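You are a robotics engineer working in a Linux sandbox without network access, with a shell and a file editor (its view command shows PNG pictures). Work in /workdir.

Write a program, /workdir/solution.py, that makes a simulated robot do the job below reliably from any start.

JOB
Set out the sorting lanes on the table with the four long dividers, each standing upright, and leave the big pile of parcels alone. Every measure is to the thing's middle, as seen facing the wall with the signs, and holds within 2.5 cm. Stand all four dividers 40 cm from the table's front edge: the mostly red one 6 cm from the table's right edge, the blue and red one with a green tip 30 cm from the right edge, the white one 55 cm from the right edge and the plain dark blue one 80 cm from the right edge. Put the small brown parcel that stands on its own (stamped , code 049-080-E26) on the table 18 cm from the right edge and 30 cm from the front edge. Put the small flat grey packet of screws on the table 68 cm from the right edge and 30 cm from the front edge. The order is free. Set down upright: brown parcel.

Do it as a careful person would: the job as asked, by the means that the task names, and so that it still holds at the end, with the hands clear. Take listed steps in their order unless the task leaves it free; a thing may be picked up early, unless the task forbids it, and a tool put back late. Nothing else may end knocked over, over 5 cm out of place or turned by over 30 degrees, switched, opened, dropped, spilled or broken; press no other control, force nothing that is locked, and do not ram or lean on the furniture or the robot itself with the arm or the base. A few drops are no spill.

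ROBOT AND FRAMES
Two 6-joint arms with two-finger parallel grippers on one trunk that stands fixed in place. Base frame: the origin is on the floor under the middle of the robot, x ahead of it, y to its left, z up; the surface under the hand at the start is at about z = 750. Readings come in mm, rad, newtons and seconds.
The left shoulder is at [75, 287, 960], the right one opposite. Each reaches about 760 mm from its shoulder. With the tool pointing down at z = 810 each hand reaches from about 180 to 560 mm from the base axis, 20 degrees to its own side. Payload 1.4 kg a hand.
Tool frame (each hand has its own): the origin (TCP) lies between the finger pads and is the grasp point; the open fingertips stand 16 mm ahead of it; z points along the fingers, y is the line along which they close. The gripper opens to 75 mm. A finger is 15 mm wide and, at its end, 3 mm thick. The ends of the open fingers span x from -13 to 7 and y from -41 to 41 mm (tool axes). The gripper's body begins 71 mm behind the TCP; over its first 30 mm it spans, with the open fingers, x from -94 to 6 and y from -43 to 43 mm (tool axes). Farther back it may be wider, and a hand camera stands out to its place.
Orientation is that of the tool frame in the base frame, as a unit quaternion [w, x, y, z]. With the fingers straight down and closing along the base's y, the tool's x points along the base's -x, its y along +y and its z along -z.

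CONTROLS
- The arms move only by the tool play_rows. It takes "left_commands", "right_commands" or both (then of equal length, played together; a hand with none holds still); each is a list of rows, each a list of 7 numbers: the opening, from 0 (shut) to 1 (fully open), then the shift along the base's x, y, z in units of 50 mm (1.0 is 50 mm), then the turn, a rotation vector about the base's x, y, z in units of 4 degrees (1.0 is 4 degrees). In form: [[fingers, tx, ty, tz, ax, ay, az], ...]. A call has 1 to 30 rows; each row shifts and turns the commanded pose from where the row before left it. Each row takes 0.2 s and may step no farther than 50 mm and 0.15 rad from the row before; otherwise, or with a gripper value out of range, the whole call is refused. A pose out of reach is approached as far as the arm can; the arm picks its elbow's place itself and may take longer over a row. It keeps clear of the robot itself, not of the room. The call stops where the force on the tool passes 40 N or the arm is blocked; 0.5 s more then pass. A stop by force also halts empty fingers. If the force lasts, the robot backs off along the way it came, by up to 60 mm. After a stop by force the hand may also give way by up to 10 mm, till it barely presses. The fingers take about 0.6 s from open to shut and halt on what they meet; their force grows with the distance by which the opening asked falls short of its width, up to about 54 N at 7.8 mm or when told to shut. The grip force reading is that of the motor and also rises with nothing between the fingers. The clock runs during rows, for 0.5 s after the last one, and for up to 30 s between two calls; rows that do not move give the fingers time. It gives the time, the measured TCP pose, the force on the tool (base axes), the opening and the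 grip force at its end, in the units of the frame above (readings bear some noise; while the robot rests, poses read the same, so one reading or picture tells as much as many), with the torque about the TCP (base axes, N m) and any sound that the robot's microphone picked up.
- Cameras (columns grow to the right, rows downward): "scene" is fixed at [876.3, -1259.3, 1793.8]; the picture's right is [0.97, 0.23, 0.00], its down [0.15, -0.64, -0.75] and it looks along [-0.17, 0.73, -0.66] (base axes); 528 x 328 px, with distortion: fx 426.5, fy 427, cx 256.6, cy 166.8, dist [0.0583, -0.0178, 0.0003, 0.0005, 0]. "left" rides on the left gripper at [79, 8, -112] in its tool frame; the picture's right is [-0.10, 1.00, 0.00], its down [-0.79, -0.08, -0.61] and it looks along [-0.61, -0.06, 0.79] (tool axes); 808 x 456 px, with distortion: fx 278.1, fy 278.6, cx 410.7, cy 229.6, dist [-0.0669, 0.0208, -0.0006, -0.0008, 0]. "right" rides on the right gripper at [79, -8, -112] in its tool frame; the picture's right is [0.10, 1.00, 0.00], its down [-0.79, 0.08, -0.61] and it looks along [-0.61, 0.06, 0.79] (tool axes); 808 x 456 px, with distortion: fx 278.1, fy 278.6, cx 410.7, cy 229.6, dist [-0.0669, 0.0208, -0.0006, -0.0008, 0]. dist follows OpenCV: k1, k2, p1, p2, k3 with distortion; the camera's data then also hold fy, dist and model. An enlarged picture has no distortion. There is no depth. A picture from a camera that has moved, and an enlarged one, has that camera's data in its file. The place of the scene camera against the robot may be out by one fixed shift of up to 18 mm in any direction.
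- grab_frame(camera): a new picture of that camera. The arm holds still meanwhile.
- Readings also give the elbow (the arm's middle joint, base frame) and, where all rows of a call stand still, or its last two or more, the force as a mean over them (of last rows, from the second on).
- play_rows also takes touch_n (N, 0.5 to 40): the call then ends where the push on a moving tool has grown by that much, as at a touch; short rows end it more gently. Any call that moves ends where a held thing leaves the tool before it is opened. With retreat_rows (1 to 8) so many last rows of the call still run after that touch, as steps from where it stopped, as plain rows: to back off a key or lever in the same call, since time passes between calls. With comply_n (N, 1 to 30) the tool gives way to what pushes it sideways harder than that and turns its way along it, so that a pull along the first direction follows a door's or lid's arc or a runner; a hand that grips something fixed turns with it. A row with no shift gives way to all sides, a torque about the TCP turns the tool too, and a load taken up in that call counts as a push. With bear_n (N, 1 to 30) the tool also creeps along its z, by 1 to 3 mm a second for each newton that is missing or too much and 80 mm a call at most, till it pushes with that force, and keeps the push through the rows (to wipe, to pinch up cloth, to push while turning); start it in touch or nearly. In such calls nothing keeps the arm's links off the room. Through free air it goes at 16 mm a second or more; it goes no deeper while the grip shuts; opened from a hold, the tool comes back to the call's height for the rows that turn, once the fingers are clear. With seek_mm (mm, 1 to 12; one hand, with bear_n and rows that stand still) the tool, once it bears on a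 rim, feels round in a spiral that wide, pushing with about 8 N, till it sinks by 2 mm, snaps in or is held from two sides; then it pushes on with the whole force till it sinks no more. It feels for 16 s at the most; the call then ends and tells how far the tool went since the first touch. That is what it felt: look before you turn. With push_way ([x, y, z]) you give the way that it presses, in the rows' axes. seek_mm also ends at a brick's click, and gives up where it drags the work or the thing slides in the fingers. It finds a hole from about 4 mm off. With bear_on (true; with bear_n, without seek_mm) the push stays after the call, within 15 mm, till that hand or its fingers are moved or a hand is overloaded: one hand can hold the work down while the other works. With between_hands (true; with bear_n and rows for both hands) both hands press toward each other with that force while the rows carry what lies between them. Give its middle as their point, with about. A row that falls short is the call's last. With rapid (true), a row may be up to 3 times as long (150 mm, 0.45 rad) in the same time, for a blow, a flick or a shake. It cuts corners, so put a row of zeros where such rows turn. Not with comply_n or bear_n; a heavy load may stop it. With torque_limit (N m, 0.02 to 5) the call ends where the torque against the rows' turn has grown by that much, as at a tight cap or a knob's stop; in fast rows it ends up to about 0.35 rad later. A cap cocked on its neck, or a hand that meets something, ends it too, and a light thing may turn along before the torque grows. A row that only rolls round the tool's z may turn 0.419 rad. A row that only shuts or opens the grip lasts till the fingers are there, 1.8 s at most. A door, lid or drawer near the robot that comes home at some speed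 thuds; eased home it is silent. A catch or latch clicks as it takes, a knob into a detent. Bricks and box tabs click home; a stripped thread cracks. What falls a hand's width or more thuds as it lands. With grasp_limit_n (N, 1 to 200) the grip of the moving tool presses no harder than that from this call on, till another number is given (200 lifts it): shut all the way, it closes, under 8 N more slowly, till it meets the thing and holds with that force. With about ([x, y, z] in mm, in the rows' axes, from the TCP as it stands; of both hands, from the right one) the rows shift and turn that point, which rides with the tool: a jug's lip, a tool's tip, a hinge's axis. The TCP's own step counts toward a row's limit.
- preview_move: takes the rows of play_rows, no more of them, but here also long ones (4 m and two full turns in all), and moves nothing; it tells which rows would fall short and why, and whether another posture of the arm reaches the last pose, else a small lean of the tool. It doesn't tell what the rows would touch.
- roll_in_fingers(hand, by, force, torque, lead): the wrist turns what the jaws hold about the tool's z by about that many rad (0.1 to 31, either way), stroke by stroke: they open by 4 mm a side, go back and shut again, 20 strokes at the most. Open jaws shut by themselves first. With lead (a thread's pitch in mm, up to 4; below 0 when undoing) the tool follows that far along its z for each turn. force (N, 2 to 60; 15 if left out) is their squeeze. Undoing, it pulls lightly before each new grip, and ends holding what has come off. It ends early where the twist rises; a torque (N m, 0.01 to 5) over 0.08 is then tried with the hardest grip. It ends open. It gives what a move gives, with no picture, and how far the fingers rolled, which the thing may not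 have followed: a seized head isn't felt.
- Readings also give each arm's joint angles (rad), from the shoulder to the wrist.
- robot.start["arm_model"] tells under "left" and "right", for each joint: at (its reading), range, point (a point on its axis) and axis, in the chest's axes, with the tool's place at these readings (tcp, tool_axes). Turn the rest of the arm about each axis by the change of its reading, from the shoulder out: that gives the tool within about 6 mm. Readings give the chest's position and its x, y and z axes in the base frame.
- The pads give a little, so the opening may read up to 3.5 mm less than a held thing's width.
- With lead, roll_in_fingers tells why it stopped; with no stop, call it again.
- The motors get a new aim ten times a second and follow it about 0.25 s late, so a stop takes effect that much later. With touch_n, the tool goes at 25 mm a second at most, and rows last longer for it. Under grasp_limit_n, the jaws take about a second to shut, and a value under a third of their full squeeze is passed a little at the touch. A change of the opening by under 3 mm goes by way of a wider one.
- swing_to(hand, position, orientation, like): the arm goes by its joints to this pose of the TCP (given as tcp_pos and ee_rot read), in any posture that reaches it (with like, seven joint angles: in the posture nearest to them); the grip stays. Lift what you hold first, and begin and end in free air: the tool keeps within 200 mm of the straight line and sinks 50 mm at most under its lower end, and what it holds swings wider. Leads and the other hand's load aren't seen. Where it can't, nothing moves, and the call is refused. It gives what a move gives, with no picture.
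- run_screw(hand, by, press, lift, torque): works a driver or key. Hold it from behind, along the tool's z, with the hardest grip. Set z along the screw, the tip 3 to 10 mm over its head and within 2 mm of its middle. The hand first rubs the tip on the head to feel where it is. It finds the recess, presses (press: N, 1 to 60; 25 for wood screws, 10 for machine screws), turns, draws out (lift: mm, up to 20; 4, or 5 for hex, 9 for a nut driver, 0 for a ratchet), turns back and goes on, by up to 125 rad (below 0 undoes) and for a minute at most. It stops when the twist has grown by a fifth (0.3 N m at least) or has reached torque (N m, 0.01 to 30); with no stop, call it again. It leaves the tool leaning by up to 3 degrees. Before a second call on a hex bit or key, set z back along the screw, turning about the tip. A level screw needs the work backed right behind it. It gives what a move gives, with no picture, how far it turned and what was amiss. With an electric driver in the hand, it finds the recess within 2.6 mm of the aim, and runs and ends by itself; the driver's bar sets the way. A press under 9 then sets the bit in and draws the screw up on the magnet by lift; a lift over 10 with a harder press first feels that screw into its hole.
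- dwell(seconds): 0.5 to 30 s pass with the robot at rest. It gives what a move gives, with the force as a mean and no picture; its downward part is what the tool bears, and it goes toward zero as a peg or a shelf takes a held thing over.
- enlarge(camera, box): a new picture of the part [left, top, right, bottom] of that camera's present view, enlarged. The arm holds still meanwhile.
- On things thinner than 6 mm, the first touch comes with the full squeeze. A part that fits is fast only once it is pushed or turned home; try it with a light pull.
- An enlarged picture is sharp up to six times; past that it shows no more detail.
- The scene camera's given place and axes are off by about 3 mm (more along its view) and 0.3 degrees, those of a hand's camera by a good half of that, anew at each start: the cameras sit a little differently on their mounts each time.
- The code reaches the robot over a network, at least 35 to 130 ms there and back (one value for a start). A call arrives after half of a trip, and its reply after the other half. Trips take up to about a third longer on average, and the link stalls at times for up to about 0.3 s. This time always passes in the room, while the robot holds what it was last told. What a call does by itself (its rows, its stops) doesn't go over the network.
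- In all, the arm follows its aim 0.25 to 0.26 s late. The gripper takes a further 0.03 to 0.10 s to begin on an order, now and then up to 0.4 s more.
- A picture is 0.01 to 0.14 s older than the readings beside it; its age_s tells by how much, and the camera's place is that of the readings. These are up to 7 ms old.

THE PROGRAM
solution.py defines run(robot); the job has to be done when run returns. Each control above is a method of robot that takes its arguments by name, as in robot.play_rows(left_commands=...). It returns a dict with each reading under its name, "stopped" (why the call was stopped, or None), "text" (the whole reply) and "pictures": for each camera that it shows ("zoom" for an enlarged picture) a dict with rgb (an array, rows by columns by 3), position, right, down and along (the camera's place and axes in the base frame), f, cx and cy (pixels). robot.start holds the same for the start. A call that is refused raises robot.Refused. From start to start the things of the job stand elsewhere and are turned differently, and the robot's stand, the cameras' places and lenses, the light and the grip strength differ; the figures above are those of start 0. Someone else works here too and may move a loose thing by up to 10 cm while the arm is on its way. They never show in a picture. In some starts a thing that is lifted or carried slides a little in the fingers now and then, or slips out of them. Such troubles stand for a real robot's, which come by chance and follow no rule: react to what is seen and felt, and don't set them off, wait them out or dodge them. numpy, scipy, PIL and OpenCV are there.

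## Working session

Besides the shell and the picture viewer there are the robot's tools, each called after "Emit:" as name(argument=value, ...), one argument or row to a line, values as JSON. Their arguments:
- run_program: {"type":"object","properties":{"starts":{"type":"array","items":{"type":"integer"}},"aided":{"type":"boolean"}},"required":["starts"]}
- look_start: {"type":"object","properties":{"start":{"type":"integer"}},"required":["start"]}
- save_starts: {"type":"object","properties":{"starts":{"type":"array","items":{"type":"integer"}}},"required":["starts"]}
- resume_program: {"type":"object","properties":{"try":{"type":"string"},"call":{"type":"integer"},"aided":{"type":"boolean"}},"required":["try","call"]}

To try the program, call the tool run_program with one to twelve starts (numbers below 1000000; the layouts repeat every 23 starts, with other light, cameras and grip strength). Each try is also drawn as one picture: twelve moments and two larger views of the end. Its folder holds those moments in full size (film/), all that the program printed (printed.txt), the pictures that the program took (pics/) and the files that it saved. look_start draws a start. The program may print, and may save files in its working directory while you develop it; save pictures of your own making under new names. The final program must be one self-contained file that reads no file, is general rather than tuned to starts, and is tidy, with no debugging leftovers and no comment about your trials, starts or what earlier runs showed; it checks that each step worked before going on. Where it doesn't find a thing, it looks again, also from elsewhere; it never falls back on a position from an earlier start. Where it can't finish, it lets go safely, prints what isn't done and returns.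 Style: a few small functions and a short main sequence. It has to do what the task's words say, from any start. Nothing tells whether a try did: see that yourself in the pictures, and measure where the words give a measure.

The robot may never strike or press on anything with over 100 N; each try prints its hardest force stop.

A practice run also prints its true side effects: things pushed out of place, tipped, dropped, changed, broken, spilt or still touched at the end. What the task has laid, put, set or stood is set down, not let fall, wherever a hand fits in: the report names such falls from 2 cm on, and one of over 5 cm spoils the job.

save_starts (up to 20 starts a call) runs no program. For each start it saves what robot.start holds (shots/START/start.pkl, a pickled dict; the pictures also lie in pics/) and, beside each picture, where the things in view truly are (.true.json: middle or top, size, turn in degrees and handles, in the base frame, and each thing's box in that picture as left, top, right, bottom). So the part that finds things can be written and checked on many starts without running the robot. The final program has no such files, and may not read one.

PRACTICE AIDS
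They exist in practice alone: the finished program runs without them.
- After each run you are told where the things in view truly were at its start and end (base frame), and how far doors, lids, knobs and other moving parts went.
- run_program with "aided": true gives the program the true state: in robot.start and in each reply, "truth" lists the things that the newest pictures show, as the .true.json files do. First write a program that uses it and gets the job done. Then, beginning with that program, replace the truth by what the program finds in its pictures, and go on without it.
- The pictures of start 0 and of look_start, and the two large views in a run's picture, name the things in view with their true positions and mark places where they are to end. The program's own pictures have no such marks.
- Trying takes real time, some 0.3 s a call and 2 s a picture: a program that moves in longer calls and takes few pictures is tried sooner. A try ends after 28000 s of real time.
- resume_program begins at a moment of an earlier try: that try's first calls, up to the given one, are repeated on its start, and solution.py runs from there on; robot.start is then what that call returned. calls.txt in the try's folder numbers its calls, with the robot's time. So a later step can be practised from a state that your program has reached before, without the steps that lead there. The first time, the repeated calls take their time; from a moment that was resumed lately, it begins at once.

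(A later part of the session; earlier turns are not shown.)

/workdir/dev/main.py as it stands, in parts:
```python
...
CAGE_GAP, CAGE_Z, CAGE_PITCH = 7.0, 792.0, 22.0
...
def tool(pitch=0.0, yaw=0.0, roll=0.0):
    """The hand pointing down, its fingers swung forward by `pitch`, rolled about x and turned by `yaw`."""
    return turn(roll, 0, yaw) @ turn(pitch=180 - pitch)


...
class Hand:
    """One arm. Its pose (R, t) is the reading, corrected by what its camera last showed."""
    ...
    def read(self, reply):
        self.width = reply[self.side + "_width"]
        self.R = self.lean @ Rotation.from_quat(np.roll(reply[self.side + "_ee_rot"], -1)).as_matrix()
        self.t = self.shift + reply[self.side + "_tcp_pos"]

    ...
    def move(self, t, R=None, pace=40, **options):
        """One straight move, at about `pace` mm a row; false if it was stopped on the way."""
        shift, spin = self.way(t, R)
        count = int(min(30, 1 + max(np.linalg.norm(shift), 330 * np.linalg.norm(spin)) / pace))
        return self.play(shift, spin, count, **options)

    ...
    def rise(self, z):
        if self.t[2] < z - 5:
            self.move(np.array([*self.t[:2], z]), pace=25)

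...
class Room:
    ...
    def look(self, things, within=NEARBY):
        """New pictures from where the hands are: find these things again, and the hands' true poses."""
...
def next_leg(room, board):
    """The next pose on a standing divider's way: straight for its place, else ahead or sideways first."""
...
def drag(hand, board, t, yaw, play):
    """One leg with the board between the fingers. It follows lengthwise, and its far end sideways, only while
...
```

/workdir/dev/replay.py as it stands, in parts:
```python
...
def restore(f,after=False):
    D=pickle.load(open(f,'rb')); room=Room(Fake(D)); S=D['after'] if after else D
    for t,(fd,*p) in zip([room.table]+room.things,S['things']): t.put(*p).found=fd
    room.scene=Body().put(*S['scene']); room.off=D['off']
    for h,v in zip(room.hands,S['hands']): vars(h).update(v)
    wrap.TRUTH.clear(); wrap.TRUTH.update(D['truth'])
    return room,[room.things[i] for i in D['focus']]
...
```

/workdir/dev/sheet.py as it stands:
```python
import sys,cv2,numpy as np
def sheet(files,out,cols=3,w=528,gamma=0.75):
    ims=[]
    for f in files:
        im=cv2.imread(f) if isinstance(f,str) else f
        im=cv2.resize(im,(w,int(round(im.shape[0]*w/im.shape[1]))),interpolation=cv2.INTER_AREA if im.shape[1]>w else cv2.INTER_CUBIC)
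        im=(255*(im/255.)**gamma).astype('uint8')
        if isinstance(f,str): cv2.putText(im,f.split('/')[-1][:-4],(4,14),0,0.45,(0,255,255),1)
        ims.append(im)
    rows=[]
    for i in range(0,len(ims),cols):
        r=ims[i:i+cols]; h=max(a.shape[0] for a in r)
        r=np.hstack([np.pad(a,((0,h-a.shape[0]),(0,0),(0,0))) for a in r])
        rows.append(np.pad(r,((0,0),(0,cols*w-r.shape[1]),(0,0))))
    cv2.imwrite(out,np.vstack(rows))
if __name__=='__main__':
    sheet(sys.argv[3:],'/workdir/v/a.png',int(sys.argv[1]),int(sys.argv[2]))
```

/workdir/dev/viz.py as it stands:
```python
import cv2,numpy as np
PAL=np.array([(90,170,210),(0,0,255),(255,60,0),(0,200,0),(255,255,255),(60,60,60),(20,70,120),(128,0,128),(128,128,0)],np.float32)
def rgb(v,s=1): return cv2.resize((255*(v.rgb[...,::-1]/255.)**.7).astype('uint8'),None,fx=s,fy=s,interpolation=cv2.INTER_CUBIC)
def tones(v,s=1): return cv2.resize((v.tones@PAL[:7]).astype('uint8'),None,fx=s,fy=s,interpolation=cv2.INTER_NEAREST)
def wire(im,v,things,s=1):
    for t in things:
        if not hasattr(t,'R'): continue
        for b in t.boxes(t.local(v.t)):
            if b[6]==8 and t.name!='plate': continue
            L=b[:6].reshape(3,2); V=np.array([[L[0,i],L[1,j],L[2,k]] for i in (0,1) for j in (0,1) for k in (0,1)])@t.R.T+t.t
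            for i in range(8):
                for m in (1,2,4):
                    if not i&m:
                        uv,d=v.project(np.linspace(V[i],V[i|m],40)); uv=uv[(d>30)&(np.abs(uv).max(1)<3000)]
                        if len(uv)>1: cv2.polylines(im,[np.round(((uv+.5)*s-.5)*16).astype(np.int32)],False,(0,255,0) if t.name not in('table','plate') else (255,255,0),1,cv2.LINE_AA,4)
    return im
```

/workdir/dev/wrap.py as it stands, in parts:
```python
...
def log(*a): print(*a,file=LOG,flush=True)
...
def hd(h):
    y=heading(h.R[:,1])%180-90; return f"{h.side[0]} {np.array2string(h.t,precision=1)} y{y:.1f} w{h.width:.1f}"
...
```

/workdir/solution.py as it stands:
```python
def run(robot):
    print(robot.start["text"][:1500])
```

Emit:
resume_program(
  try="037_start65",
  call=258,
  aided=true,
)

```text
start 65: the program ran to its end; ended at 300 s after 0 calls; force stops 0; side effects: divider is still touched; picture: runs/039_start65/film.png
truly, at the start (base frame, mm): divider middle [656.0, -307.0, 786.0], turned -92.0 degrees; sorting table top [795.0, 0.0, 750.0], turned -90.0 degrees; parcel middle [350.0, -210.0, 790.0], turned 0.0 degrees; green-tipped divider middle [595.0, 7.0, 786.0], turned -90.0 degrees; divider middle [443.0, 117.0, 761.0], turned -180.0 degrees; screw packet middle [385.0, 269.0, 758.0], turned -69.0 degrees; divider middle [606.0, 422.0, 786.0], turned -90.0 degrees
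truly, at the end (base frame, mm): divider middle [569.0, -451.0, 786.0], turned -91.0 degrees; sorting table top [795.0, 0.0, 750.0], turned -90.0 degrees; parcel middle [472.0, -325.0, 790.0], turned -1.0 degrees; green-tipped divider middle [569.0, -208.0, 786.0], turned -91.0 degrees; divider middle [570.0, 50.0, 786.0], turned -85.0 degrees; screw packet middle [385.0, 269.0, 758.0], turned -69.0 degrees; divider middle [606.0, 422.0, 786.0], turned -90.0 degrees
taken
```

Emit:
resume_program(
  try="037_start65",
  call=263,
  aided=true,
)

```text
start 65: the program ran to its end; ended at 305 s after 0 calls; force stops 0; side effects: divider broken; divider does not stay where it was left; picture: runs/040_start65/film.png
truly, at the start (base frame, mm): divider middle [656.0, -307.0, 786.0], turned -92.0 degrees; sorting table top [795.0, 0.0, 750.0], turned -90.0 degrees; parcel middle [350.0, -210.0, 790.0], turned 0.0 degrees; green-tipped divider middle [595.0, 7.0, 786.0], turned -90.0 degrees; divider middle [443.0, 117.0, 761.0], turned -180.0 degrees; screw packet middle [385.0, 269.0, 758.0], turned -69.0 degrees; divider middle [606.0, 422.0, 786.0], turned -90.0 degrees
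truly, at the end (base frame, mm): divider middle [569.0, -451.0, 786.0], turned -91.0 degrees; sorting table top [795.0, 0.0, 750.0], turned -90.0 degrees; parcel middle [472.0, -325.0, 790.0], turned -1.0 degrees; green-tipped divider middle [569.0, -208.0, 786.0], turned -91.0 degrees; divider middle [570.0, 36.0, 786.0], turned -93.0 degrees; screw packet middle [385.0, 269.0, 758.0], turned -69.0 degrees; divider middle [606.0, 422.0, 786.0], turned -90.0 degrees
taken
```

```bash
cd /workdir; cat dev/replay.py; ls dev; cat dev/legs.py
```

```text
import sys,pickle,glob; sys.path.insert(0,'/workdir/dev')
import wrap,main
from main import *
from viz import *
from sheet import sheet
class Fake:
    def __init__(s,D): s.D=D; s.start={f'{k}_{n}':v for k in('left','right') for n,v in dict(width=75,ee_rot=[1,0,0,0],tcp_pos=[0,0,0]).items()}
    def grab_frame(s,camera): return dict(pictures={camera:s.D['pics'][camera]})
def restore(f,after=False):
    D=pickle.load(open(f,'rb')); room=Room(Fake(D)); S=D['after'] if after else D
    for t,(fd,*p) in zip([room.table]+room.things,S['things']): t.put(*p).found=fd
    room.scene=Body().put(*S['scene']); room.off=D['off']
    for h,v in zip(room.hands,S['hands']): vars(h).update(v)
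    wrap.TRUTH.clear(); wrap.TRUTH.update(D['truth'])
    return room,[room.things[i] for i in D['focus']]
def dots(v,things,reach=3):
    im=rgb(v)
    for t in things:
        P,n,f=match_edges(v,things,t,reach)
        for a,b in zip(v.project(P)[0],f):
            cv2.line(im,tuple(np.round(a).astype(int)),tuple(np.round(b).astype(int)),(255,0,255),1); cv2.circle(im,tuple(np.round(a).astype(int)),2,(0,255,0),-1)
    return im
if __name__=='__main__':
    room,focus=restore(sys.argv[1]); ims=[]; f0=main.fit; k=int(sys.argv[2])
    def fit(views,things,free,reaches):
        if len(free)==1 and free[0] in things: return f0(views,things,free,reaches)
        for r in reaches:
            ims.append(dots(views[k],things,r)); f0(views,things,free,[r])
            print(r,[ (v.fix[:3].round(),np.degrees(v.fix[3:]).round(1).tolist()) for v in free if v not in things],[wrap.desc(room,t) for t in focus[:1]])
    main.fit=fit; room.look(focus); [print(wrap.desc(room,t)) for t in focus]
    sheet(ims[:6],'v/a.png',3,640,1)
__pycache__
brief.py
cam.py
cls.py
cnt
collect1.py
collect2.py
colstat.py
evl.py
kin.py
legs.py
main.py
main_028.py
main_034.py
main_035.py
main_037.py
mot.py
p1.py
replay.py
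see.py
see_old.py
sheet.py
t1.py
t10.py
t11.py
t12.py
t13.py
t14.py
t15.py
t16.py
t17.py
t18.py
t19.py
t2.py
t20.py
t21.py
t22.py
t23.py
t24.py
t25.py
t26.py
t27.py
t3.py
t4.py
t5.py
t6.py
t7.py
t8.py
t9.py
viz.py
wrap.py
x1.py
x2.py
"""Per slide: miss x,y / board yaw / hand minus board yaw, leg by leg."""
import sys,re,glob,numpy as np
num=lambda s:[float(x) for x in re.findall(r'-?\d+\.?\d*',s)]
for d in sorted(glob.glob(f'/workdir/runs/{sys.argv[1]}_start*'),key=lambda d:int(d.split('start')[-1])):
    T=open(d+'/log.txt').read()
    for part in re.split(r'\n(?=[A-Z_]{5,} )',T):
        if not part.startswith('SLIDE'): continue
        L=part.split('\n'); goal=num(L[0].split('goal')[1]); j=[i for i,l in enumerate(L) if 'jaws' in l]
        if not j: continue
        o=[]
        for l in L[j[0]-1:]:
            if l.startswith('  look'):
                m=re.search(r'\[(.*?)\] (\S+) sh.*\] y(\S+) w(\S+)',l); t=num(m[1]); y=float(m[2]); h=(float(m[3])+90)%180-90
                o.append(f'{goal[0]-t[0]:.0f},{goal[1]-t[1]:.0f}/{y:.0f}/{h-y:+.0f}')
        print(d.split('start')[-1],L[0].split()[1][:3],'w'+L[j[-1]].split('w')[-1],' '.join(o))
```

```bash
cd /workdir; cat > dev/x3.py <<'EOF'
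"""Replay the sliding legs of a stored state with the gripper readings logged."""
import sys; sys.path.insert(0,'/workdir/dev')
import wrap,main,replay
from main import *
def body(robot):
    room,focus=replay.restore('/workdir/runs/037_start65/looks/237.pkl',True)
    room.robot=robot
    for h in room.hands: h.robot=robot; h.read(robot.start)
    hand,board=room.hands[1],focus[0]; hand.opening=7.0
    f=Hand.play
    def play(h,shift,spin,count,**o):
        r=f(h,shift,spin,count,**o); L=robot.last
        wrap.log('   play',np.round(shift,1).tolist(),np.degrees(spin).round(1).tolist(),count,'w',L['left_width'],'gf',L['left_gripper_force'],'F',L['left_wrist_force'],'T',L['left_torque'],wrap.hd(h),
                 'roll %.1f'%np.degrees(np.arcsin(h.R[2,1])),[(t['centre'],t['yaw'],t['tilt']) for t in (L.get('truth') or []) if t['name']=='divider' and abs(t['centre'][1]-20)<80])
        wrap.log('      ',[l for l in L['text'].split('\n') if not l.startswith(('left','right','chest','clock'))])
        return r
    Hand.play=play
    play_=5
    for _ in range(2):
        leg=next_leg(room,board); wrap.log('leg',leg,play_)
        drag(hand,board,*leg,play_)
        room.look([board])
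        play_=np.clip((play_+np.degrees(abs(hand.R[:,1]@board.R[:,0])))/2+0.4,2,8)
def run(robot): wrap.run(robot,body)
EOF
printf 'import sys; sys.path.insert(0,"/workdir/dev")\nfrom x3 import run\n' > solution.py
```

```text
(no output)
```

Emit:
resume_program(
  try="037_start65",
  call=253,
  aided=true,
)

```text
start 65: the program ran to its end; ended at 305 s after 10 calls; force stops 0; side effects: divider is still touched; picture: runs/041_start65/film.png
truly, at the start (base frame, mm): divider middle [656.0, -307.0, 786.0], turned -92.0 degrees; sorting table top [795.0, 0.0, 750.0], turned -90.0 degrees; parcel middle [350.0, -210.0, 790.0], turned 0.0 degrees; green-tipped divider middle [595.0, 7.0, 786.0], turned -90.0 degrees; divider middle [443.0, 117.0, 761.0], turned -180.0 degrees; screw packet middle [385.0, 269.0, 758.0], turned -69.0 degrees; divider middle [606.0, 422.0, 786.0], turned -90.0 degrees
truly, at the end (base frame, mm): divider middle [569.0, -451.0, 786.0], turned -91.0 degrees; sorting table top [795.0, 0.0, 750.0], turned -90.0 degrees; parcel middle [472.0, -325.0, 790.0], turned -1.0 degrees; green-tipped divider middle [569.0, -208.0, 786.0], turned -91.0 degrees; divider middle [570.0, 46.0, 786.0], turned -88.0 degrees; screw packet middle [385.0, 269.0, 758.0], turned -69.0 degrees; divider middle [606.0, 422.0, 786.0], turned -90.0 degrees
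```

```bash
cd /workdir; d=$(ls -d runs/* | tail -1); echo $d; cat $d/log.txt | cut -c1-330
```

```text
runs/041_start65
leg (array([571.,  36., 786.]), np.float64(0.19827554740302844)) 5
   play [0.0, 0.0, 0.0] [-0.2, -0.1, 5.2] 4 w 7.6 gf 0.0 F [-3.9, 3.9, -0.8] T [-0.07, 0.01, -0.05] l [449.1 -17.7 787.5] y6.0 w7.6 roll -0.5 [([572.0, -10.0, 786.0], -89.0, 0)]
       []
   play [-1.7, 53.9, 0.0] [0.6, -0.3, -0.8] 5 w 6.2 gf 0.0 F [5.2, -4.8, -0.2] T [0.06, 0.05, 0.06] l [444.7  36.1 778. ] y5.6 w6.2 roll 0.9 [([569.0, 51.0, 786.0], -85.0, 0)]
       []
  look#5 white [571.  47. 786.] 5.4 sh0.88 e[0. 1. 0.] ey0.4 tilt0 | l [443.3  36.7 778. ] y5.4 w6.2
leg (array([571.,  36., 786.]), np.float64(0.19827554740302844)) 2.900748127189748
   play [0.0, 0.0, 0.0] [-1.0, -0.8, -2.9] 3 w 6.2 gf 0.0 F [3.5, -3.2, -1.7] T [0.04, 0.0, 0.03] l [443.6  38.1 777.9] y2.8 w6.2 roll 0.4 [([569.0, 52.0, 786.0], -85.0, 0)]
       []
   play [-0.2, -1.0, 0.0] [-0.4, 0.0, -5.5] 3 w 6.4 gf 1.2 F [-1.4, 0.5, -1.1] T [-0.01, -0.06, 0.11] l [444.   37.6 778. ] y-2.6 w6.4 roll 0.1 [([570.0, 46.0, 786.0], -88.0, 1)]
       []
  look#10 white [571.  42. 786.] 2.7 sh0.89 e[0. 2. 0.] ey0.7 tilt1 | l [445.4  38.  778.6] y-2.5 w6.4
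done 28s
```

```bash
cd /workdir; cat runs/036_start17/solution.py | head -60; cat runs/036_start17/printed.txt | cut -c1-250 | head -40; grep -l "broken" -r runs/*/ --include=*.txt 2>/dev/null | head; python3 dev/legs.py 037 | cut -c1-200
```

```text
def run(robot):
    def jaws(side,o,n=2):
        return robot.play_rows(**{side+"_commands":[[o/75,0,0,0,0,0,0]]*n})[side+"_width"]
    out=open("log.txt","w")
    for side in ("right","left"):
        for seq in ((36,14,7),(30,14,7),(14,7),(11,7),(20,7),(30,7),(14,6.5)):
            r=[]
            for k in range(4):
                w=[jaws(side,o) for o in seq]
                r.append(f"{w[-2]:.1f}>{w[-1]:.1f}")
            print(side[0],seq," ".join(r),file=out,flush=True)
1 red w6.2 -64,-157/-0/-0 -39,-90/-1/-4 -11,-25/-1/-4 1,2/-0/-4
1 gre w6.2 -2,-104/0/+0 -1,-32/-1/-3 -1,2/-1/-4
1 whi w6.2 3,-159/-0/+0 0,-87/-1/-3 0,-14/-2/-2 1,-1/0/+0
1 blu w6.2 -137,-188/0/-0 -134,-116/-1/-4 -80,-65/-1/-4 -27,-17/-1/-4 -2,2/-1/-4
2 red w6.2 -93,-171/-0/+0 -60,-109/-1/-3 -27,-45/-2/-3 -1,2/-1/-3
2 gre w6.2 -3,-207/-0/-0 0,-133/-1/-3 1,-58/-2/-3 1,0/-1/-3
2 whi w8.0 -5,-33/-0/+0 -1,8/-6/+1 -2,-7/3/-0 -1,-8/3/-5 -1,-6/3/-6 0,-5/2/-7 1,-3/1/-8
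2 blu w8.0 -35,-103/-0/-0 -22,-29/-3/-2 0,4/-1/-3
3 red w6.3 56,-135/-0/+0 31,-70/-0/-4 2,-6/-1/-4 2,-2/-0/+1
3 gre w6.3 63,-186/0/-0 45,-117/-1/-3 25,-45/-2/-3 -4,8/-0/-4 -1,1/-1/+4
3 whi w7.3 -129,-139/-0/+0 -91,-96/1/-6 -45,-46/0/-6 -1,5/-0/-6 1,2/-1/+6
3 blu w7.3 5,-121/-0/-0 0,-54/1/-6 3,2/1/-6
5 red w6.0 -66,-99/0/+0 -33,-46/0/-4 -2,-2/-0/-4
5 gre w6.4 -41,-155/0/+0 -23,-92/0/-5 -9,-24/-0/-5 2,1/-0/-5
5 whi w6.4 4,-163/-0/-0 1,-99/-0/-5 1,-31/-0/-5 -4,1/-1/-5
5 blu w6.4 87,-186/-0/+0 57,-201/1/+4 44,-134/-1/-4 23,-69/-1/-4 0,-14/-2/-3 0,5/2/-0
6 red w6.6 -114,-66/0/-0 -57,-29/0/-5 -2,3/-1/-5
6 gre w5.9 -115,-162/0/-0 -78,-102/-0/-3 -36,-43/-0/-3 1,3/-0/-4
6 whi w6.3 -3,-90/0/-0 -1,-22/0/-4 1,0/0/-4
6 blu w5.9 -107,-112/0/-0 -62,-62/0/-4 -13,-9/-0/-3 3,2/-0/-4
7 red w6.4 -67,-86/-0/+0 -28,-30/-1/-4 0,1/-2/-4
7 gre w6.2 -39,-102/0/+0 -15,-35/-1/-3 0,3/-1/-3
7 whi w6.2 -96,-28/-0/-0 -37,-11/-1/-3 -1,1/-1/-4
7 blu w6.4 -68,-62/-0/+0 -20,-16/-1/-4 1,0/-1/-4
8 red w6.7 -36,-68/-0/+0 -10,-11/-1/-4 -1,1/-1/-5
8 gre w6.3 -105,-101/-0/+0 -60,-53/-1/-4 -10,-3/-2/-3 -1,-2/-0/+4
8 whi w6.5 -89,-79/-0/-0 -44,-32/-2/-3 -1,4/-2/-4
8 blu w7.2 -62,-184/-0/+0 -62,-115/1/-6 -61,-46/0/-6 -6,-6/-0/-6 -2,-1/-1/-6
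15 red w6.5 -31,-64/-0/-0 -2,-6/-1/-4 -2,-2/-1/+0
15 gre w6.5 49,-167/-0/+0 37,-99/-1/-4 14,-33/-2/-4 0,1/-1/-5
15 whi w6.5 -22,-83/-0/-0 -4,-16/-1/-5 0,2/-1/-5
15 blu w6.5 76,-79/-0/+0 72,-84/0/+5 33,-25/-2/-4 0,4/-2/-4
16 red w6.4 -97,-117/0/-0 -58,-63/-1/-4 -10,-7/-2/-4 -5,0/0/+5 -2,5/-1/-5
16 gre w6.3 0,-189/0/+0 -1,-112/-2/-4 -1,-39/-1/-4 0,5/-1/-3 1,2/-1/+5
16 whi w6.3 -89,-129/-0/-0 -57,-71/-1/-3 -16,-12/-1/-4 -1,4/-2/-3
16 blu w6.3 -79,-164/0/+0 -76,-91/-1/-4 -31,-35/-0/-4 -3,1/-1/-4
17 red w5.9 -1,-52/-0/+0 -1,-4/-1/-3
17 gre w6.5 -99,-156/-0/+0 -62,-96/-1/-5 -22,-35/-1/-5 3,1/-0/-5
17 whi w6.5 -16,-75/-0/-0 -2,-9/-0/-5 -1,1/-1/-5
17 blu w6.5 30,-115/-0/-0 14,-119/1/+4 8,-51/-1/-5 2,1/-1/-4
50 red w6.6 -116,-82/-0/-0 -67,-40/-1/-5 -6,-3/-2/-5 0,-2/-0/+5
50 gre w6.3 -60,-189/-0/+0 -39,-123/-1/-4 -17,-54/-2/-3 -1,1/-2/-3
50 whi w6.3 -82,-93/-0/+0 -43,-39/-2/-4 -1,6/-2/-4 -2,3/1/+3
50 blu w6.6 -1,-245/1/-0 0,-170/-0/-5 5,-97/-2/-5 3,-23/-1/-5 -2,2/-1/-6
65 red w6.7 -86,-142/-2/-0 -50,-83/-0/-4 -17,-23/-1/-4 -1,2/-1/-5
65 gre w6.2 -25,-215/0/+0 -18,-146/-1/-3 -7,-73/-1/-4 0,-1/-1/-3
65 whi w7.6 -3,51/1/-0 -1,-10/6/-0 -2,5/-3/+0 -2,4/-3/+5 -2,6/-2/+6 0,4/-1/+6
65 blu w6.7 -37,-131/0/-0 -38,-54/-1/-5 2,3/-0/-5
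```

```bash
cd /workdir; sed -i 's#looks/237.pkl#looks/258.pkl#; s#play_=5$#play_=3.1#; s#range(2)#range(1)#' dev/x3.py; cat dev/x2.py | head -60
```

```text
"""Only the righting of a fallen divider."""
import sys,pickle; sys.path.insert(0,'/workdir/dev')
import wrap,main
from main import *
SPY=[False]
def spy(r,h,t,R=None,*a,**k):
    if SPY[0] and a==() and k.get('pace')==8 or SPY[0] and a==(6,):
        h.robot.grab_frame(camera=h.side); h.robot.grab_frame(camera='scene'); tr=wrap.true(SPY[0])
        wrap.log('      spy',wrap.N[0],tr and (tr['centre'],tr['tilt'],tr['yaw']))
def body(robot):
    wrap.VERBOSE=True
    room=Room(robot); room.survey()
    b=[t for t in room.things if not t.upright][0]; wrap.log('top',b.R[:,2].round(2).tolist(),'lane',free_lane(room,b))
    rolls=0
    for k in range(4):
        step=main.next_step(room,b)
        if b.upright or not step or rolls>1: break
        SPY[0]=b if step is main.roll_up else False; rolls+=bool(SPY[0])
        step(room,b); SPY[0]=False
        for h in room.hands: h.rise()
        room.look_around(); wrap.log('NOW',wrap.desc(room,b))
def run(robot): wrap.run(robot,body)
```

Emit:
resume_program(
  try="037_start65",
  call=258,
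  aided=true,
)

```text
start 65: the program ran to its end; ended at 304 s after 5 calls; force stops 0; side effects: none; picture: runs/042_start65/film.png
truly, at the start (base frame, mm): divider middle [656.0, -307.0, 786.0], turned -92.0 degrees; sorting table top [795.0, 0.0, 750.0], turned -90.0 degrees; parcel middle [350.0, -210.0, 790.0], turned 0.0 degrees; green-tipped divider middle [595.0, 7.0, 786.0], turned -90.0 degrees; divider middle [443.0, 117.0, 761.0], turned -180.0 degrees; screw packet middle [385.0, 269.0, 758.0], turned -69.0 degrees; divider middle [606.0, 422.0, 786.0], turned -90.0 degrees
truly, at the end (base frame, mm): divider middle [569.0, -451.0, 786.0], turned -91.0 degrees; sorting table top [795.0, 0.0, 750.0], turned -90.0 degrees; parcel middle [472.0, -325.0, 790.0], turned -1.0 degrees; green-tipped divider middle [569.0, -208.0, 786.0], turned -91.0 degrees; divider middle [569.0, 34.0, 786.0], turned -94.0 degrees; screw packet middle [385.0, 269.0, 758.0], turned -69.0 degrees; divider middle [606.0, 422.0, 786.0], turned -90.0 degrees
```

```bash
cd /workdir; d=$(ls -d runs/* | tail -1); echo $d; cat $d/log.txt | cut -c1-330
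```

```text
runs/042_start65
leg (array([571.,  36., 786.]), np.float64(0.19827554740302844)) 3.1
   play [0.0, 0.0, 0.0] [-0.9, -0.7, -2.7] 3 w 7.6 gf 0.1 F [3.7, -4.2, -1.4] T [0.06, 0.04, 0.05] l [443.6  37.4 778.1] y3.0 w7.6 roll 0.3 [([570.0, 51.0, 786.0], -85.0, 0)]
       []
   play [-1.7, 0.9, 0.0] [-0.3, 0.1, -5.9] 3 w 6.4 gf 0.0 F [2.2, -2.8, -1.0] T [-0.03, -0.01, 0.0] l [443.   39.  779.5] y-3.3 w6.4 roll 0.2 [([569.0, 34.0, 786.0], -94.0, 0)]
       []
  look#5 white [573.  30. 786.] -3.6 sh0.88 e[3. 1. 0.] ey0.4 tilt0 | l [444.6  39.9 779.6] y-3.3 w6.4
done 12s
```

```bash
cd /workdir; cat runs/036_start17/log.txt runs/036_start4/log.txt; for n in 026 027 028 029 030 031 032 033 034 035; do python3 dev/legs.py $n 2>/dev/null | awk -v n=$n '{w=substr($3,2)+0; if (w>=7.0) print n, $0}' | cut -c1-190; done
```

```text
r (36, 14, 7) 14.0>5.9 14.0>5.9 14.0>5.9 14.0>5.9
r (30, 14, 7) 14.0>5.9 14.0>5.9 14.0>5.9 14.0>5.9
r (14, 7) 14.0>5.9 14.0>5.9 14.0>5.9 14.0>5.9
r (11, 7) 11.1>5.9 11.1>8.1 11.1>7.3 11.1>6.5
r (20, 7) 20.5>6.8 19.7>7.6 19.4>7.0 20.0>6.2
r (30, 7) 30.2>6.5 30.5>6.8 29.7>7.6 29.4>7.0
r (14, 6.5) 14.0>6.2 14.3>6.2 14.3>6.5 13.5>7.3
l (36, 14, 7) 14.0>5.9 14.0>5.9 14.0>5.9 14.0>5.9
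l (30, 14, 7) 14.0>5.9 14.0>5.9 14.0>5.9 14.0>5.9
l (14, 7) 14.0>5.9 14.0>5.9 14.0>5.9 14.0>5.9
l (11, 7) 11.1>5.9 11.1>7.3 11.1>6.5 11.6>7.0
l (20, 7) 20.0>5.9 20.0>8.1 20.0>7.8 20.0>7.8
l (30, 7) 29.7>7.6 29.7>7.3 30.2>6.5 30.5>7.0
l (14, 6.5) 14.0>5.9 13.8>5.9 13.8>5.7 13.8>7.3
r (36, 14, 7) 14.1>6.1 14.1>6.1 14.1>6.1 14.1>6.1
r (30, 14, 7) 14.1>6.1 14.1>6.1 14.1>6.1 14.1>6.1
r (14, 7) 14.1>6.1 14.1>6.1 14.1>6.1 14.1>6.1
r (11, 7) 11.0>6.1 11.0>6.1 11.0>7.6 10.6>7.2
r (20, 7) 20.1>6.5 20.3>6.7 19.8>7.4 20.5>7.0
r (30, 7) 30.0>8.0 29.8>7.8 29.8>7.6 29.6>7.2
r (14, 6.5) 14.2>6.7 13.7>7.2 14.2>6.3 14.2>6.7
l (36, 14, 7) 14.1>6.1 14.1>6.1 14.1>6.1 14.1>6.1
l (30, 14, 7) 14.1>6.1 14.1>6.1 14.1>6.1 14.1>6.1
l (14, 7) 14.1>6.1 14.1>6.1 14.1>6.1 14.1>6.1
l (11, 7) 11.0>6.1 11.0>7.6 10.6>7.2 11.2>6.5
l (20, 7) 20.3>6.8 19.8>7.8 19.8>7.4 20.3>6.7
l (30, 7) 29.6>7.4 30.4>6.8 29.8>7.8 29.8>7.4
l (14, 6.5) 14.4>7.0 14.1>6.1 14.1>6.1 14.1>6.3
027 0 blu w8.2 -87,-160/0/+0 -69,-89/-4/+0 -49,-42/2/-4 -24,7/-3/-0 -22,11/-3/+4 -12,-17/5/-1 -10,-19/5/-6 -2,23/-6/+0 -1,11/-3/+4 -1,0/0/+4
028 9 gre w7.0 -29,-81/0/+0 -10,-18/3/-7 -4,1/3/-8 1,8/2/-8 3,-7/-1/+1 0,-25/9/-1 -2,12/-5/-1 -4,10/-4/+6 -4,10/-4/+9 -3,3/-2/+8 -3,3/-2/+8 -3,4/-1/+8 -3,4/-1/+8
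034 0 blu w7.8 -87,-160/0/+0 -71,-97/-3/-6 -50,-30/-4/-4 -6,2/-2/-5 -2,-19/7/-1 -4,16/-5/-2 0,-20/7/+0 -2,2/0/-7
034 4 red w7.6 -117,-85/-0/-0 -93,-36/-6/-3 -60,-33/7/+2
034 4 gre w7.6 -60,-191/-0/+0 -46,-120/-4/-4 -22,-56/-1/-4 1,0/-2/-4
035 13 gre w7.8 81,-89/-0/+0 48,-26/-5/-0 26,5/-3/+6 4,3/-2/+6
035 15 red w7.5 -31,-64/-0/-0 -14,2/-3/-3 -8,4/-2/+6 -1,2/-2/+7
035 15 whi w7.5 -23,-84/-0/-0 -10,-14/-3/-3 -5,3/-1/+5
035 16 gre w7.3 0,-189/0/-0 0,-117/1/-6 1,-44/-0/-5 0,3/-0/-6
035 17 red w7.6 -1,-52/-0/-0 1,3/-4/-1 0,-10/4/-0 0,-6/4/-7 -1,11/-5/+0 -1,-9/3/-0 -1,-6/4/-6 -1,10/-5/+0 -2,6/-5/+7 -2,2/-2/+7
035 17 whi w7.3 -16,-75/-0/-0 -2,2/-6/+0 0,7/-4/+7 0,-8/5/-0 -2,8/-4/+1 -2,6/-4/+7 -1,-10/4/-0 -1,-8/5/-8 -1,-6/4/-8 0,-2/1/-8
035 22 whi w7.8 -129,-150/0/-0 -106,-89/-3/-2 -82,-47/2/-6 -29,-16/2/-6 -3,-3/1/-7
```

```bash
cd /workdir; cat > solution.py <<'EOF'
def run(robot):
    def jaws(side,o,n=2,**k):
        return robot.play_rows(**{side+"_commands":[[o/75,0,0,0,0,0,0]]*n},**k)[side+"_width"]
    out=open("log.txt","w")
    side="left"
    for limit in (200,14,5):
        jaws(side,75,grasp_limit_n=limit); jaws(side,30)
        for gap in (7.0,8.4):
            r=[]
            for wider in (14,15,16,17,18,20,23,26,30,34,11.6,12.5):
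                a=jaws(side,wider); b=jaws(side,gap)
                r.append(f"{wider}:{a:.1f}>{b:.1f}")
            print(limit,gap," ".join(r),file=out,flush=True)
    jaws(side,75,grasp_limit_n=200); jaws(side,30)
    print("small changes",[(o,jaws(side,o)) for o in (7,7,7.5,8,8.5,8,7.5,7,6.8,7,6.8,7,7.2,7,9,7,9,7)],file=out)
EOF
```

```text
(no output)
```

Emit:
run_program(
  starts=[65,2,3],
  aided=true,
)

```text
start 65: the program ran to its end; ended at 235 s after 170 calls; force stops 0; side effects: none; picture: runs/043_start65/film.png
truly, at the start (base frame, mm): divider middle [656.0, -307.0, 786.0], turned -92.0 degrees; sorting table top [795.0, 0.0, 750.0], turned -90.0 degrees; parcel middle [350.0, -210.0, 790.0], turned 0.0 degrees; green-tipped divider middle [595.0, 7.0, 786.0], turned -90.0 degrees; divider middle [443.0, 117.0, 761.0], turned -180.0 degrees; screw packet middle [385.0, 269.0, 758.0], turned -69.0 degrees; divider middle [606.0, 422.0, 786.0], turned -90.0 degrees
truly, at the end (base frame, mm): divider middle [656.0, -307.0, 786.0], turned -92.0 degrees; sorting table top [795.0, 0.0, 750.0], turned -90.0 degrees; parcel middle [350.0, -210.0, 790.0], turned 0.0 degrees; green-tipped divider middle [595.0, 7.0, 786.0], turned -90.0 degrees; divider middle [443.0, 117.0, 761.0], turned -180.0 degrees; screw packet middle [385.0, 269.0, 758.0], turned -69.0 degrees; divider middle [606.0, 422.0, 786.0], turned -90.0 degrees

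start 2: the program ran to its end; ended at 233 s after 170 calls; force stops 0; side effects: none; picture: runs/043_start2/film.png
truly, at the start (base frame, mm): divider middle [625.0, -279.0, 786.0], turned -90.0 degrees; sorting table top [745.0, 0.0, 750.0], turned -90.0 degrees; parcel middle [300.0, -210.0, 790.0], turned 0.0 degrees; green-tipped divider middle [534.0, -4.0, 786.0], turned -90.0 degrees; divider middle [537.0, 72.0, 786.0], turned -90.0 degrees; screw packet middle [385.0, 236.0, 758.0], turned 82.0 degrees; divider middle [566.0, 392.0, 786.0], turned -90.0 degrees
truly, at the end (base frame, mm): divider middle [625.0, -279.0, 786.0], turned -90.0 degrees; sorting table top [745.0, 0.0, 750.0], turned -90.0 degrees; parcel middle [300.0, -210.0, 790.0], turned 0.0 degrees; green-tipped divider middle [534.0, -4.0, 786.0], turned -90.0 degrees; divider middle [537.0, 72.0, 786.0], turned -90.0 degrees; screw packet middle [385.0, 236.0, 758.0], turned 82.0 degrees; divider middle [566.0, 392.0, 786.0], turned -90.0 degrees

start 3: the program ran to its end; ended at 232 s after 170 calls; force stops 0; side effects: none; picture: runs/043_start3/film.png
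truly, at the start (base frame, mm): divider middle [565.0, -365.0, 786.0], turned -90.0 degrees; sorting table top [845.0, -50.0, 750.0], turned -90.0 degrees; parcel middle [400.0, -260.0, 790.0], turned 0.0 degrees; green-tipped divider middle [558.0, -73.0, 786.0], turned -90.0 degrees; divider middle [748.0, 130.0, 786.0], turned -90.0 degrees; screw packet middle [346.0, 273.0, 758.0], turned -74.0 degrees; divider middle [615.0, 362.0, 786.0], turned -90.0 degrees
truly, at the end (base frame, mm): divider middle [565.0, -365.0, 786.0], turned -90.0 degrees; sorting table top [845.0, -50.0, 750.0], turned -90.0 degrees; parcel middle [400.0, -260.0, 790.0], turned 0.0 degrees; green-tipped divider middle [558.0, -73.0, 786.0], turned -90.0 degrees; divider middle [748.0, 130.0, 786.0], turned -90.0 degrees; screw packet middle [346.0, 273.0, 758.0], turned -74.0 degrees; divider middle [615.0, 362.0, 786.0], turned -90.0 degrees
```

```bash
cd /workdir; for d in runs/043*; do echo $d; cat $d/log.txt; done; grep jaws runs/037_start2/log.txt | awk '{print $4,$NF}' | tr '\n' ' '
```

```text
runs/043_start2
200 7.0 14:13.4>7.1 15:15.1>6.2 16:16.2>6.4 17:17.4>6.7 18:17.8>7.4 20:20.5>7.0 23:22.9>7.8 26:25.8>7.6 30:29.6>7.2 34:34.2>6.4 11.6:11.4>6.8 12.5:12.8>7.7
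200 8.4 14:13.7>9.4 15:15.4>8.6 16:15.6>9.2 17:17.2>8.4 18:18.4>8.9 20:19.9>7.7 23:22.7>7.4 26:26.5>8.9 30:29.9>7.9 34:33.8>7.7 11.6:11.8>9.1 12.5:12.1>8.2
14 7.0 14:16.3>7.1 15:15.1>8.0 16:16.0>10.0 17:17.0>8.6 18:17.8>10.0 20:20.0>8.6 23:22.7>8.0 26:26.0>5.9 30:29.9>7.9 34:33.8>9.1 11.6:12.1>8.2 12.5:12.2>8.3
14 8.4 14:14.3>11.3 15:14.3>11.4 16:16.2>11.5 17:17.5>11.4 18:18.4>9.4 20:20.3>11.5 23:23.5>9.5 26:25.4>10.6 30:29.5>7.4 34:34.6>7.6 11.6:11.6>7.2 12.5:12.2>8.4
5 7.0 14:13.6>6.8 15:14.8>5.8 16:15.7>7.4 17:17.4>7.6 18:17.6>6.4 20:20.4>7.4 23:23.5>8.0 26:26.0>7.6 30:29.6>6.5 34:33.5>7.0 11.6:12.0>6.1 12.5:12.1>8.2
5 8.4 14:14.2>8.5 15:14.5>8.0 16:16.0>8.2 17:17.2>8.4 18:18.4>8.6 20:19.6>9.2 23:23.2>8.3 26:26.3>9.2 30:30.2>8.8 34:33.8>9.5 11.6:10.4>7.0 12.5:13.0>7.8
small changes [(7, 6.4), (7, 6.4), (7.5, 6.4), (8, 6.4), (8.5, 8.9), (8, 8.9), (7.5, 8.9), (7, 7.8), (6.8, 7.8), (7, 7.8), (6.8, 7.8), (7, 7.8), (7.2, 7.8), (7, 7.8), (9, 7.8), (7, 7.8), (9, 7.8), (7, 7.8)]
runs/043_start3
200 7.0 14:13.5>7.3 15:15.2>6.3 16:16.5>6.6 17:16.8>7.3 18:18.5>6.9 20:19.8>7.6 23:22.8>7.3 26:26.4>6.9 30:29.7>7.6 34:33.7>7.3 11.6:11.6>7.3 12.5:12.5>6.9
200 8.4 14:13.9>7.6 15:14.5>9.2 16:16.2>8.2 17:17.2>8.2 18:18.5>8.6 20:19.8>7.3 23:23.4>8.9 26:25.7>7.6 30:29.7>9.2 34:34.3>8.9 11.6:11.9>7.6 12.5:12.5>8.9
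14 7.0 14:14.9>7.9 15:14.9>7.9 16:15.8>6.9 17:16.8>6.9 18:17.8>7.9 20:19.8>5.9 23:23.1>6.6 26:25.7>6.3 30:30.4>8.6 34:33.7>7.3 11.6:11.2>6.6 12.5:12.5>8.6
14 8.4 14:14.5>10.9 15:14.9>7.6 16:15.8>9.6 17:16.5>10.6 18:17.5>7.3 20:20.5>7.9 23:23.1>11.6 26:26.4>7.3 30:30.4>9.6 34:33.7>9.2 11.6:11.6>11.2 12.5:12.2>8.6
5 7.0 14:14.5>6.3 15:15.2>8.2 16:16.5>7.3 17:17.2>7.3 18:18.5>6.6 20:19.8>7.9 23:22.8>7.3 26:26.1>6.6 30:29.7>6.3 34:34.3>7.9 11.6:11.9>6.9 12.5:12.9>7.9
5 8.4 14:13.9>9.6 15:14.9>9.2 16:16.5>7.9 17:16.8>9.9 18:17.8>9.2 20:20.5>7.3 23:23.1>6.6 26:25.7>9.2 30:30.4>8.6 34:33.7>8.2 11.6:11.6>6.9 12.5:12.9>7.6
small changes [(7, 6.9), (7, 6.9), (7.5, 6.9), (8, 6.9), (8.5, 6.9), (8, 6.9), (7.5, 6.9), (7, 6.9), (6.8, 6.9), (7, 6.9), (6.8, 6.9), (7, 6.9), (7.2, 6.9), (7, 6.9), (9, 9.2), (7, 6.9), (9, 9.6), (7, 6.6)]
runs/043_start65
200 7.0 14:14.5>6.7 15:14.7>7.6 16:16.6>6.9 17:16.8>7.8 18:17.7>7.6 20:19.8>7.4 23:23.5>6.7 26:25.8>7.6 30:30.6>6.9 34:34.0>6.0 11.6:12.0>6.9 12.5:13.1>8.1
200 8.4 14:14.0>7.8 15:15.0>7.8 16:15.9>7.8 17:16.8>7.6 18:17.7>9.2 20:20.2>8.3 23:23.2>8.5 26:25.5>9.2 30:30.1>8.5 34:34.5>9.0 11.6:12.0>7.8 12.5:12.9>7.8
14 7.0 14:15.0>7.8 15:15.0>7.6 16:15.6>9.2 17:17.0>6.2 18:18.2>8.1 20:20.0>6.2 23:23.2>6.4 26:26.5>6.9 30:29.9>6.2 34:34.3>6.4 11.6:11.5>6.9 12.5:12.0>8.1
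14 8.4 14:14.0>11.0 15:15.0>8.1 16:16.1>9.9 17:16.8>8.1 18:18.2>8.3 20:20.2>8.7 23:22.8>10.8 26:25.8>9.2 30:30.1>8.5 34:34.5>10.3 11.6:11.5>6.9 12.5:12.0>8.1
5 7.0 14:13.6>6.7 15:14.7>6.9 16:15.9>6.4 17:17.5>6.9 18:17.9>6.0 20:20.0>6.2 23:23.0>6.2 26:26.2>7.4 30:30.4>6.7 34:33.6>7.1 11.6:11.3>6.4 12.5:12.4>6.9
5 8.4 14:13.8>9.2 15:15.2>8.3 16:16.3>8.5 17:16.6>9.2 18:18.2>8.7 20:19.8>9.2 23:23.0>8.5 26:26.5>7.8 30:29.9>7.4 34:34.5>8.7 11.6:11.7>7.6 12.5:12.7>9.2
small changes [(7, 6.9), (7, 6.9), (7.5, 6.9), (8, 6.9), (8.5, 6.9), (8, 6.9), (7.5, 6.9), (7, 6.9), (6.8, 6.9), (7, 6.9), (6.8, 6.9), (7, 6.9), (7.2, 6.9), (7, 6.9), (9, 8.1), (7, 8.1), (9, 8.1), (7, 8.1)]
r w7.1 r w6.2 r w68.3 r w7.1 r w6.2 l w7.0 l w7.7 l w7.4 l w7.0 l w7.7 l w7.4 l w7.0 l w8.0 l w59.2 l w7.0 l w7.7 l w7.4 l w7.0 l w7.7 l w7.4 l w7.0 l w8.0 
```

```bash
cd /workdir; cat > dev/x3.py <<'EOF'
"""Sliding legs from a stored state with the gripper readings logged."""
import sys; sys.path.insert(0,'/workdir/dev')
import wrap,main,replay
from main import *
ORDER=float(open('/workdir/dev/order.txt').read())
def body(robot):
    room,focus=replay.restore('/workdir/runs/037_start65/looks/237.pkl',True)
    room.robot=robot
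    for h in room.hands: h.robot=robot; h.read(robot.start)
    hand,board=room.hands[1],focus[0]; hand.opening=hand.width+ORDER
    f=Hand.play
    def play(h,shift,spin,count,**o):
        r=f(h,shift,spin,count,**o); L=robot.last
        wrap.log('   play',np.round(shift,1).tolist(),np.degrees(spin).round(1).tolist(),count,'w',L['left_width'],'gf',L['left_gripper_force'],'F',L['left_wrist_force'],'T',L['left_torque'],wrap.hd(h),
                 [(t['centre'],t['yaw'],t['tilt']) for t in (L.get('truth') or []) if t['name']=='divider' and abs(t['centre'][1]-20)<120])
        return r
    Hand.play=play
    play_=3.3+2*(hand.width-5.9)
    for goal in ((400,550),(420,560),(400,520),(400,550)):
      room.goals[board]=goal
      for _ in range(3):
        leg=next_leg(room,board); wrap.log('leg',leg,play_)
        if leg is None: break
        drag(hand,board,*leg,play_)
        room.look([board])
        play_=np.clip((play_+np.degrees(abs(hand.R[:,1]@board.R[:,0])))/2+0.4,2,9)
    hand.move(hand.t, tool(CAGE_PITCH, board.yaw), pace=8); hand.jaws(30); hand.rise(900)
def run(robot): wrap.run(robot,body)
EOF
echo 1.0 > dev/order.txt
printf 'import sys; sys.path.insert(0,"/workdir/dev")\nfrom x3 import run\n' > solution.py
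```

```text
(no output)
```

Emit:
resume_program(
  try="037_start65",
  call=253,
  aided=true,
)

```text
start 65: the program ran to its end; ended at 326 s after 28 calls; force stops 0; side effects: none; picture: runs/044_start65/film.png
truly, at the start (base frame, mm): divider middle [656.0, -307.0, 786.0], turned -92.0 degrees; sorting table top [795.0, 0.0, 750.0], turned -90.0 degrees; parcel middle [350.0, -210.0, 790.0], turned 0.0 degrees; green-tipped divider middle [595.0, 7.0, 786.0], turned -90.0 degrees; divider middle [443.0, 117.0, 761.0], turned -180.0 degrees; screw packet middle [385.0, 269.0, 758.0], turned -69.0 degrees; divider middle [606.0, 422.0, 786.0], turned -90.0 degrees
truly, at the end (base frame, mm): divider middle [569.0, -451.0, 786.0], turned -91.0 degrees; sorting table top [795.0, 0.0, 750.0], turned -90.0 degrees; parcel middle [472.0, -325.0, 790.0], turned -1.0 degrees; green-tipped divider middle [569.0, -208.0, 786.0], turned -91.0 degrees; divider middle [566.0, 38.0, 786.0], turned -90.0 degrees; screw packet middle [385.0, 269.0, 758.0], turned -69.0 degrees; divider middle [606.0, 422.0, 786.0], turned -90.0 degrees
```

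```bash
cd /workdir; d=$(ls -d runs/* | tail -1); echo $d; cat $d/log.txt | cut -c1-230
```

```text
runs/044_start65
leg (array([571.,  36., 786.]), np.float64(0.19827554740302844)) 6.699999999999998
   play [0.0, 0.0, 0.0] [-0.2, -0.1, 6.9] 5 w 7.6 gf 0.3 F [-4.0, 4.0, -0.4] T [-0.06, 0.01, -0.03] l [448.6 -18.1 787.4] y7.4 w7.6 [([572.0, -10.0, 786.0], -89.0, 0)]
   play [-1.2, 54.3, 0.0] [0.7, -0.6, -0.5] 5 w 7.6 gf 0.7 F [6.2, -5.9, -1.2] T [0.04, 0.04, 0.06] l [445.5  35.  778.6] y7.6 w7.6 [([569.0, 41.0, 786.0], -90.0, 0)]
  look#5 white [572.  36. 786.] 0.7 sh0.87 e[1. 1. 0.] ey0.7 tilt0 | l [445.1  35.5 778.6] y7.4 w7.6
leg None 7.072523343107888
leg (array([591.,  46., 786.]), np.float64(0.19827554740302844)) 7.072523343107888
   play [0.0, 0.0, 0.0] [-0.6, -0.5, 0.4] 1 w 7.6 gf 0.6 F [3.8, -3.4, -1.4] T [0.05, 0.02, -0.03] l [444.9  37.6 778.5] y7.6 w7.6 [([569.0, 43.0, 786.0], -90.0, 1)]
   play [19.3, 8.2, 0.0] [-0.3, -0.3, -0.2] 2 w 7.6 gf 0.5 F [-6.1, 3.9, 1.3] T [0.0, -0.04, 0.05] l [466.4  46.2 788.1] y7.7 w7.6 [([590.0, 53.0, 788.0], -89.0, 1)]
  look#10 white [591.  50. 786.] 1.0 sh0.86 e[-1.  3.  0.] ey0.0 tilt1 | l [466.8  48.5 789.1] y7.7 w7.6
leg None 7.250670031506969
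leg (array([571.,   6., 786.]), np.float64(0.19827554740302844)) 7.250670031506969
   play [0.0, 0.0, 0.0] [0.6, 1.1, -13.9] 11 w 7.6 gf 0.9 F [-2.0, -0.2, 1.9] T [0.05, -0.01, 0.07] l [467.1  47.9 787.7] y-5.8 w7.6 [([591.0, 52.0, 786.0], -89.0, 1)]
   play [-19.5, -42.3, 0.0] [-1.0, 0.5, -1.3] 4 w 7.6 gf 0.9 F [1.1, 0.2, 0.5] T [-0.04, -0.05, -0.06] l [450.    8.7 787.8] y-7.6 w7.6 [([575.0, 10.0, 786.0], -91.0, 1)]
  look#15 white [578.   6. 786.] -0.3 sh0.90 e[1. 1. 0.] ey0.7 tilt1 | l [452.2   8.8 787.3] y-7.2 w7.6
leg (array([571.,   6., 786.]), np.float64(0.19827554740302844)) 7.451728049087542
   play [0.0, 0.0, 0.0] [0.1, 0.3, 14.3] 11 w 7.6 gf 0.5 F [-4.8, 4.4, 0.8] T [-0.03, -0.06, -0.07] l [450.9   7.7 788.2] y6.6 w7.6 [([575.0, 11.0, 786.0], -91.0, 1)]
   play [-4.8, -1.4, 0.0] [1.4, -0.2, 1.6] 2 w 7.8 gf 1.6 F [1.0, 0.0, 1.5] T [-0.02, 0.02, -0.12] l [448.8   5.3 788.5] y8.3 w7.8 [([572.0, 10.0, 786.0], -90.0, 1)]
  look#20 white [575.   6. 786.] 0.7 sh0.86 e[2. 1. 0.] ey0.7 tilt1 | l [446.4   4.3 787.9] y8.2 w7.8
leg None 7.859829195689194
leg (array([571.,  36., 786.]), np.float64(0.19827554740302844)) 7.859829195689194
   play [0.0, 0.0, 0.0] [0.5, -0.4, 0.4] 1 w 7.6 gf 1.1 F [-8.1, 6.6, 1.4] T [-0.05, -0.04, -0.07] l [445.    3.8 787.5] y8.4 w7.6 [([571.0, 10.0, 786.0], -89.0, 1)]
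   play [-2.3, 31.5, 0.0] [0.1, -0.3, -0.4] 3 w 7.6 gf 1.3 F [4.3, -4.6, -0.2] T [0.04, 0.01, -0.02] l [441.5  31.  783. ] y8.3 w7.6 [([567.0, 35.0, 786.0], -90.0, 0)]
  look#25 white [569.  31. 786.] 1.0 sh0.87 e[1. 1. 0.] ey1.0 tilt0 | l [441.4  29.7 782.9] y8.0 w7.6
leg None 7.8527697589756515
   play [0.0, 0.0, 0.0] [-0.3, 0.1, -7.1] 6 w 7.6 gf 0.1 F [-1.6, 0.8, -2.0] T [0.02, -0.04, 0.07] l [438.3  33.9 779. ] y1.6 w7.6 [([566.0, 38.0, 786.0], -90.0, 0)]
   play [0, 0, 0] [0.0, 0.0, 0.0] 2 w 29.4 gf 0.1 F [0.7, -0.4, -1.5] T [-0.01, -0.04, 0.04] l [438.3  34.  779.2] y1.2 w29.4 [([566.0, 38.0, 786.0], -90.0, 0)]
   play [0.0, 0.0, 120.8] [0.0, 0.0, 0.0] 5 w 29.4 gf 0.1 F [-0.4, 1.0, -3.5] T [-0.02, -0.07, 0.0] l [439.6  35.6 897.4] y1.1 w29.4 [([566.0, 38.0, 786.0], -90.0, 0)]
done 59s
```

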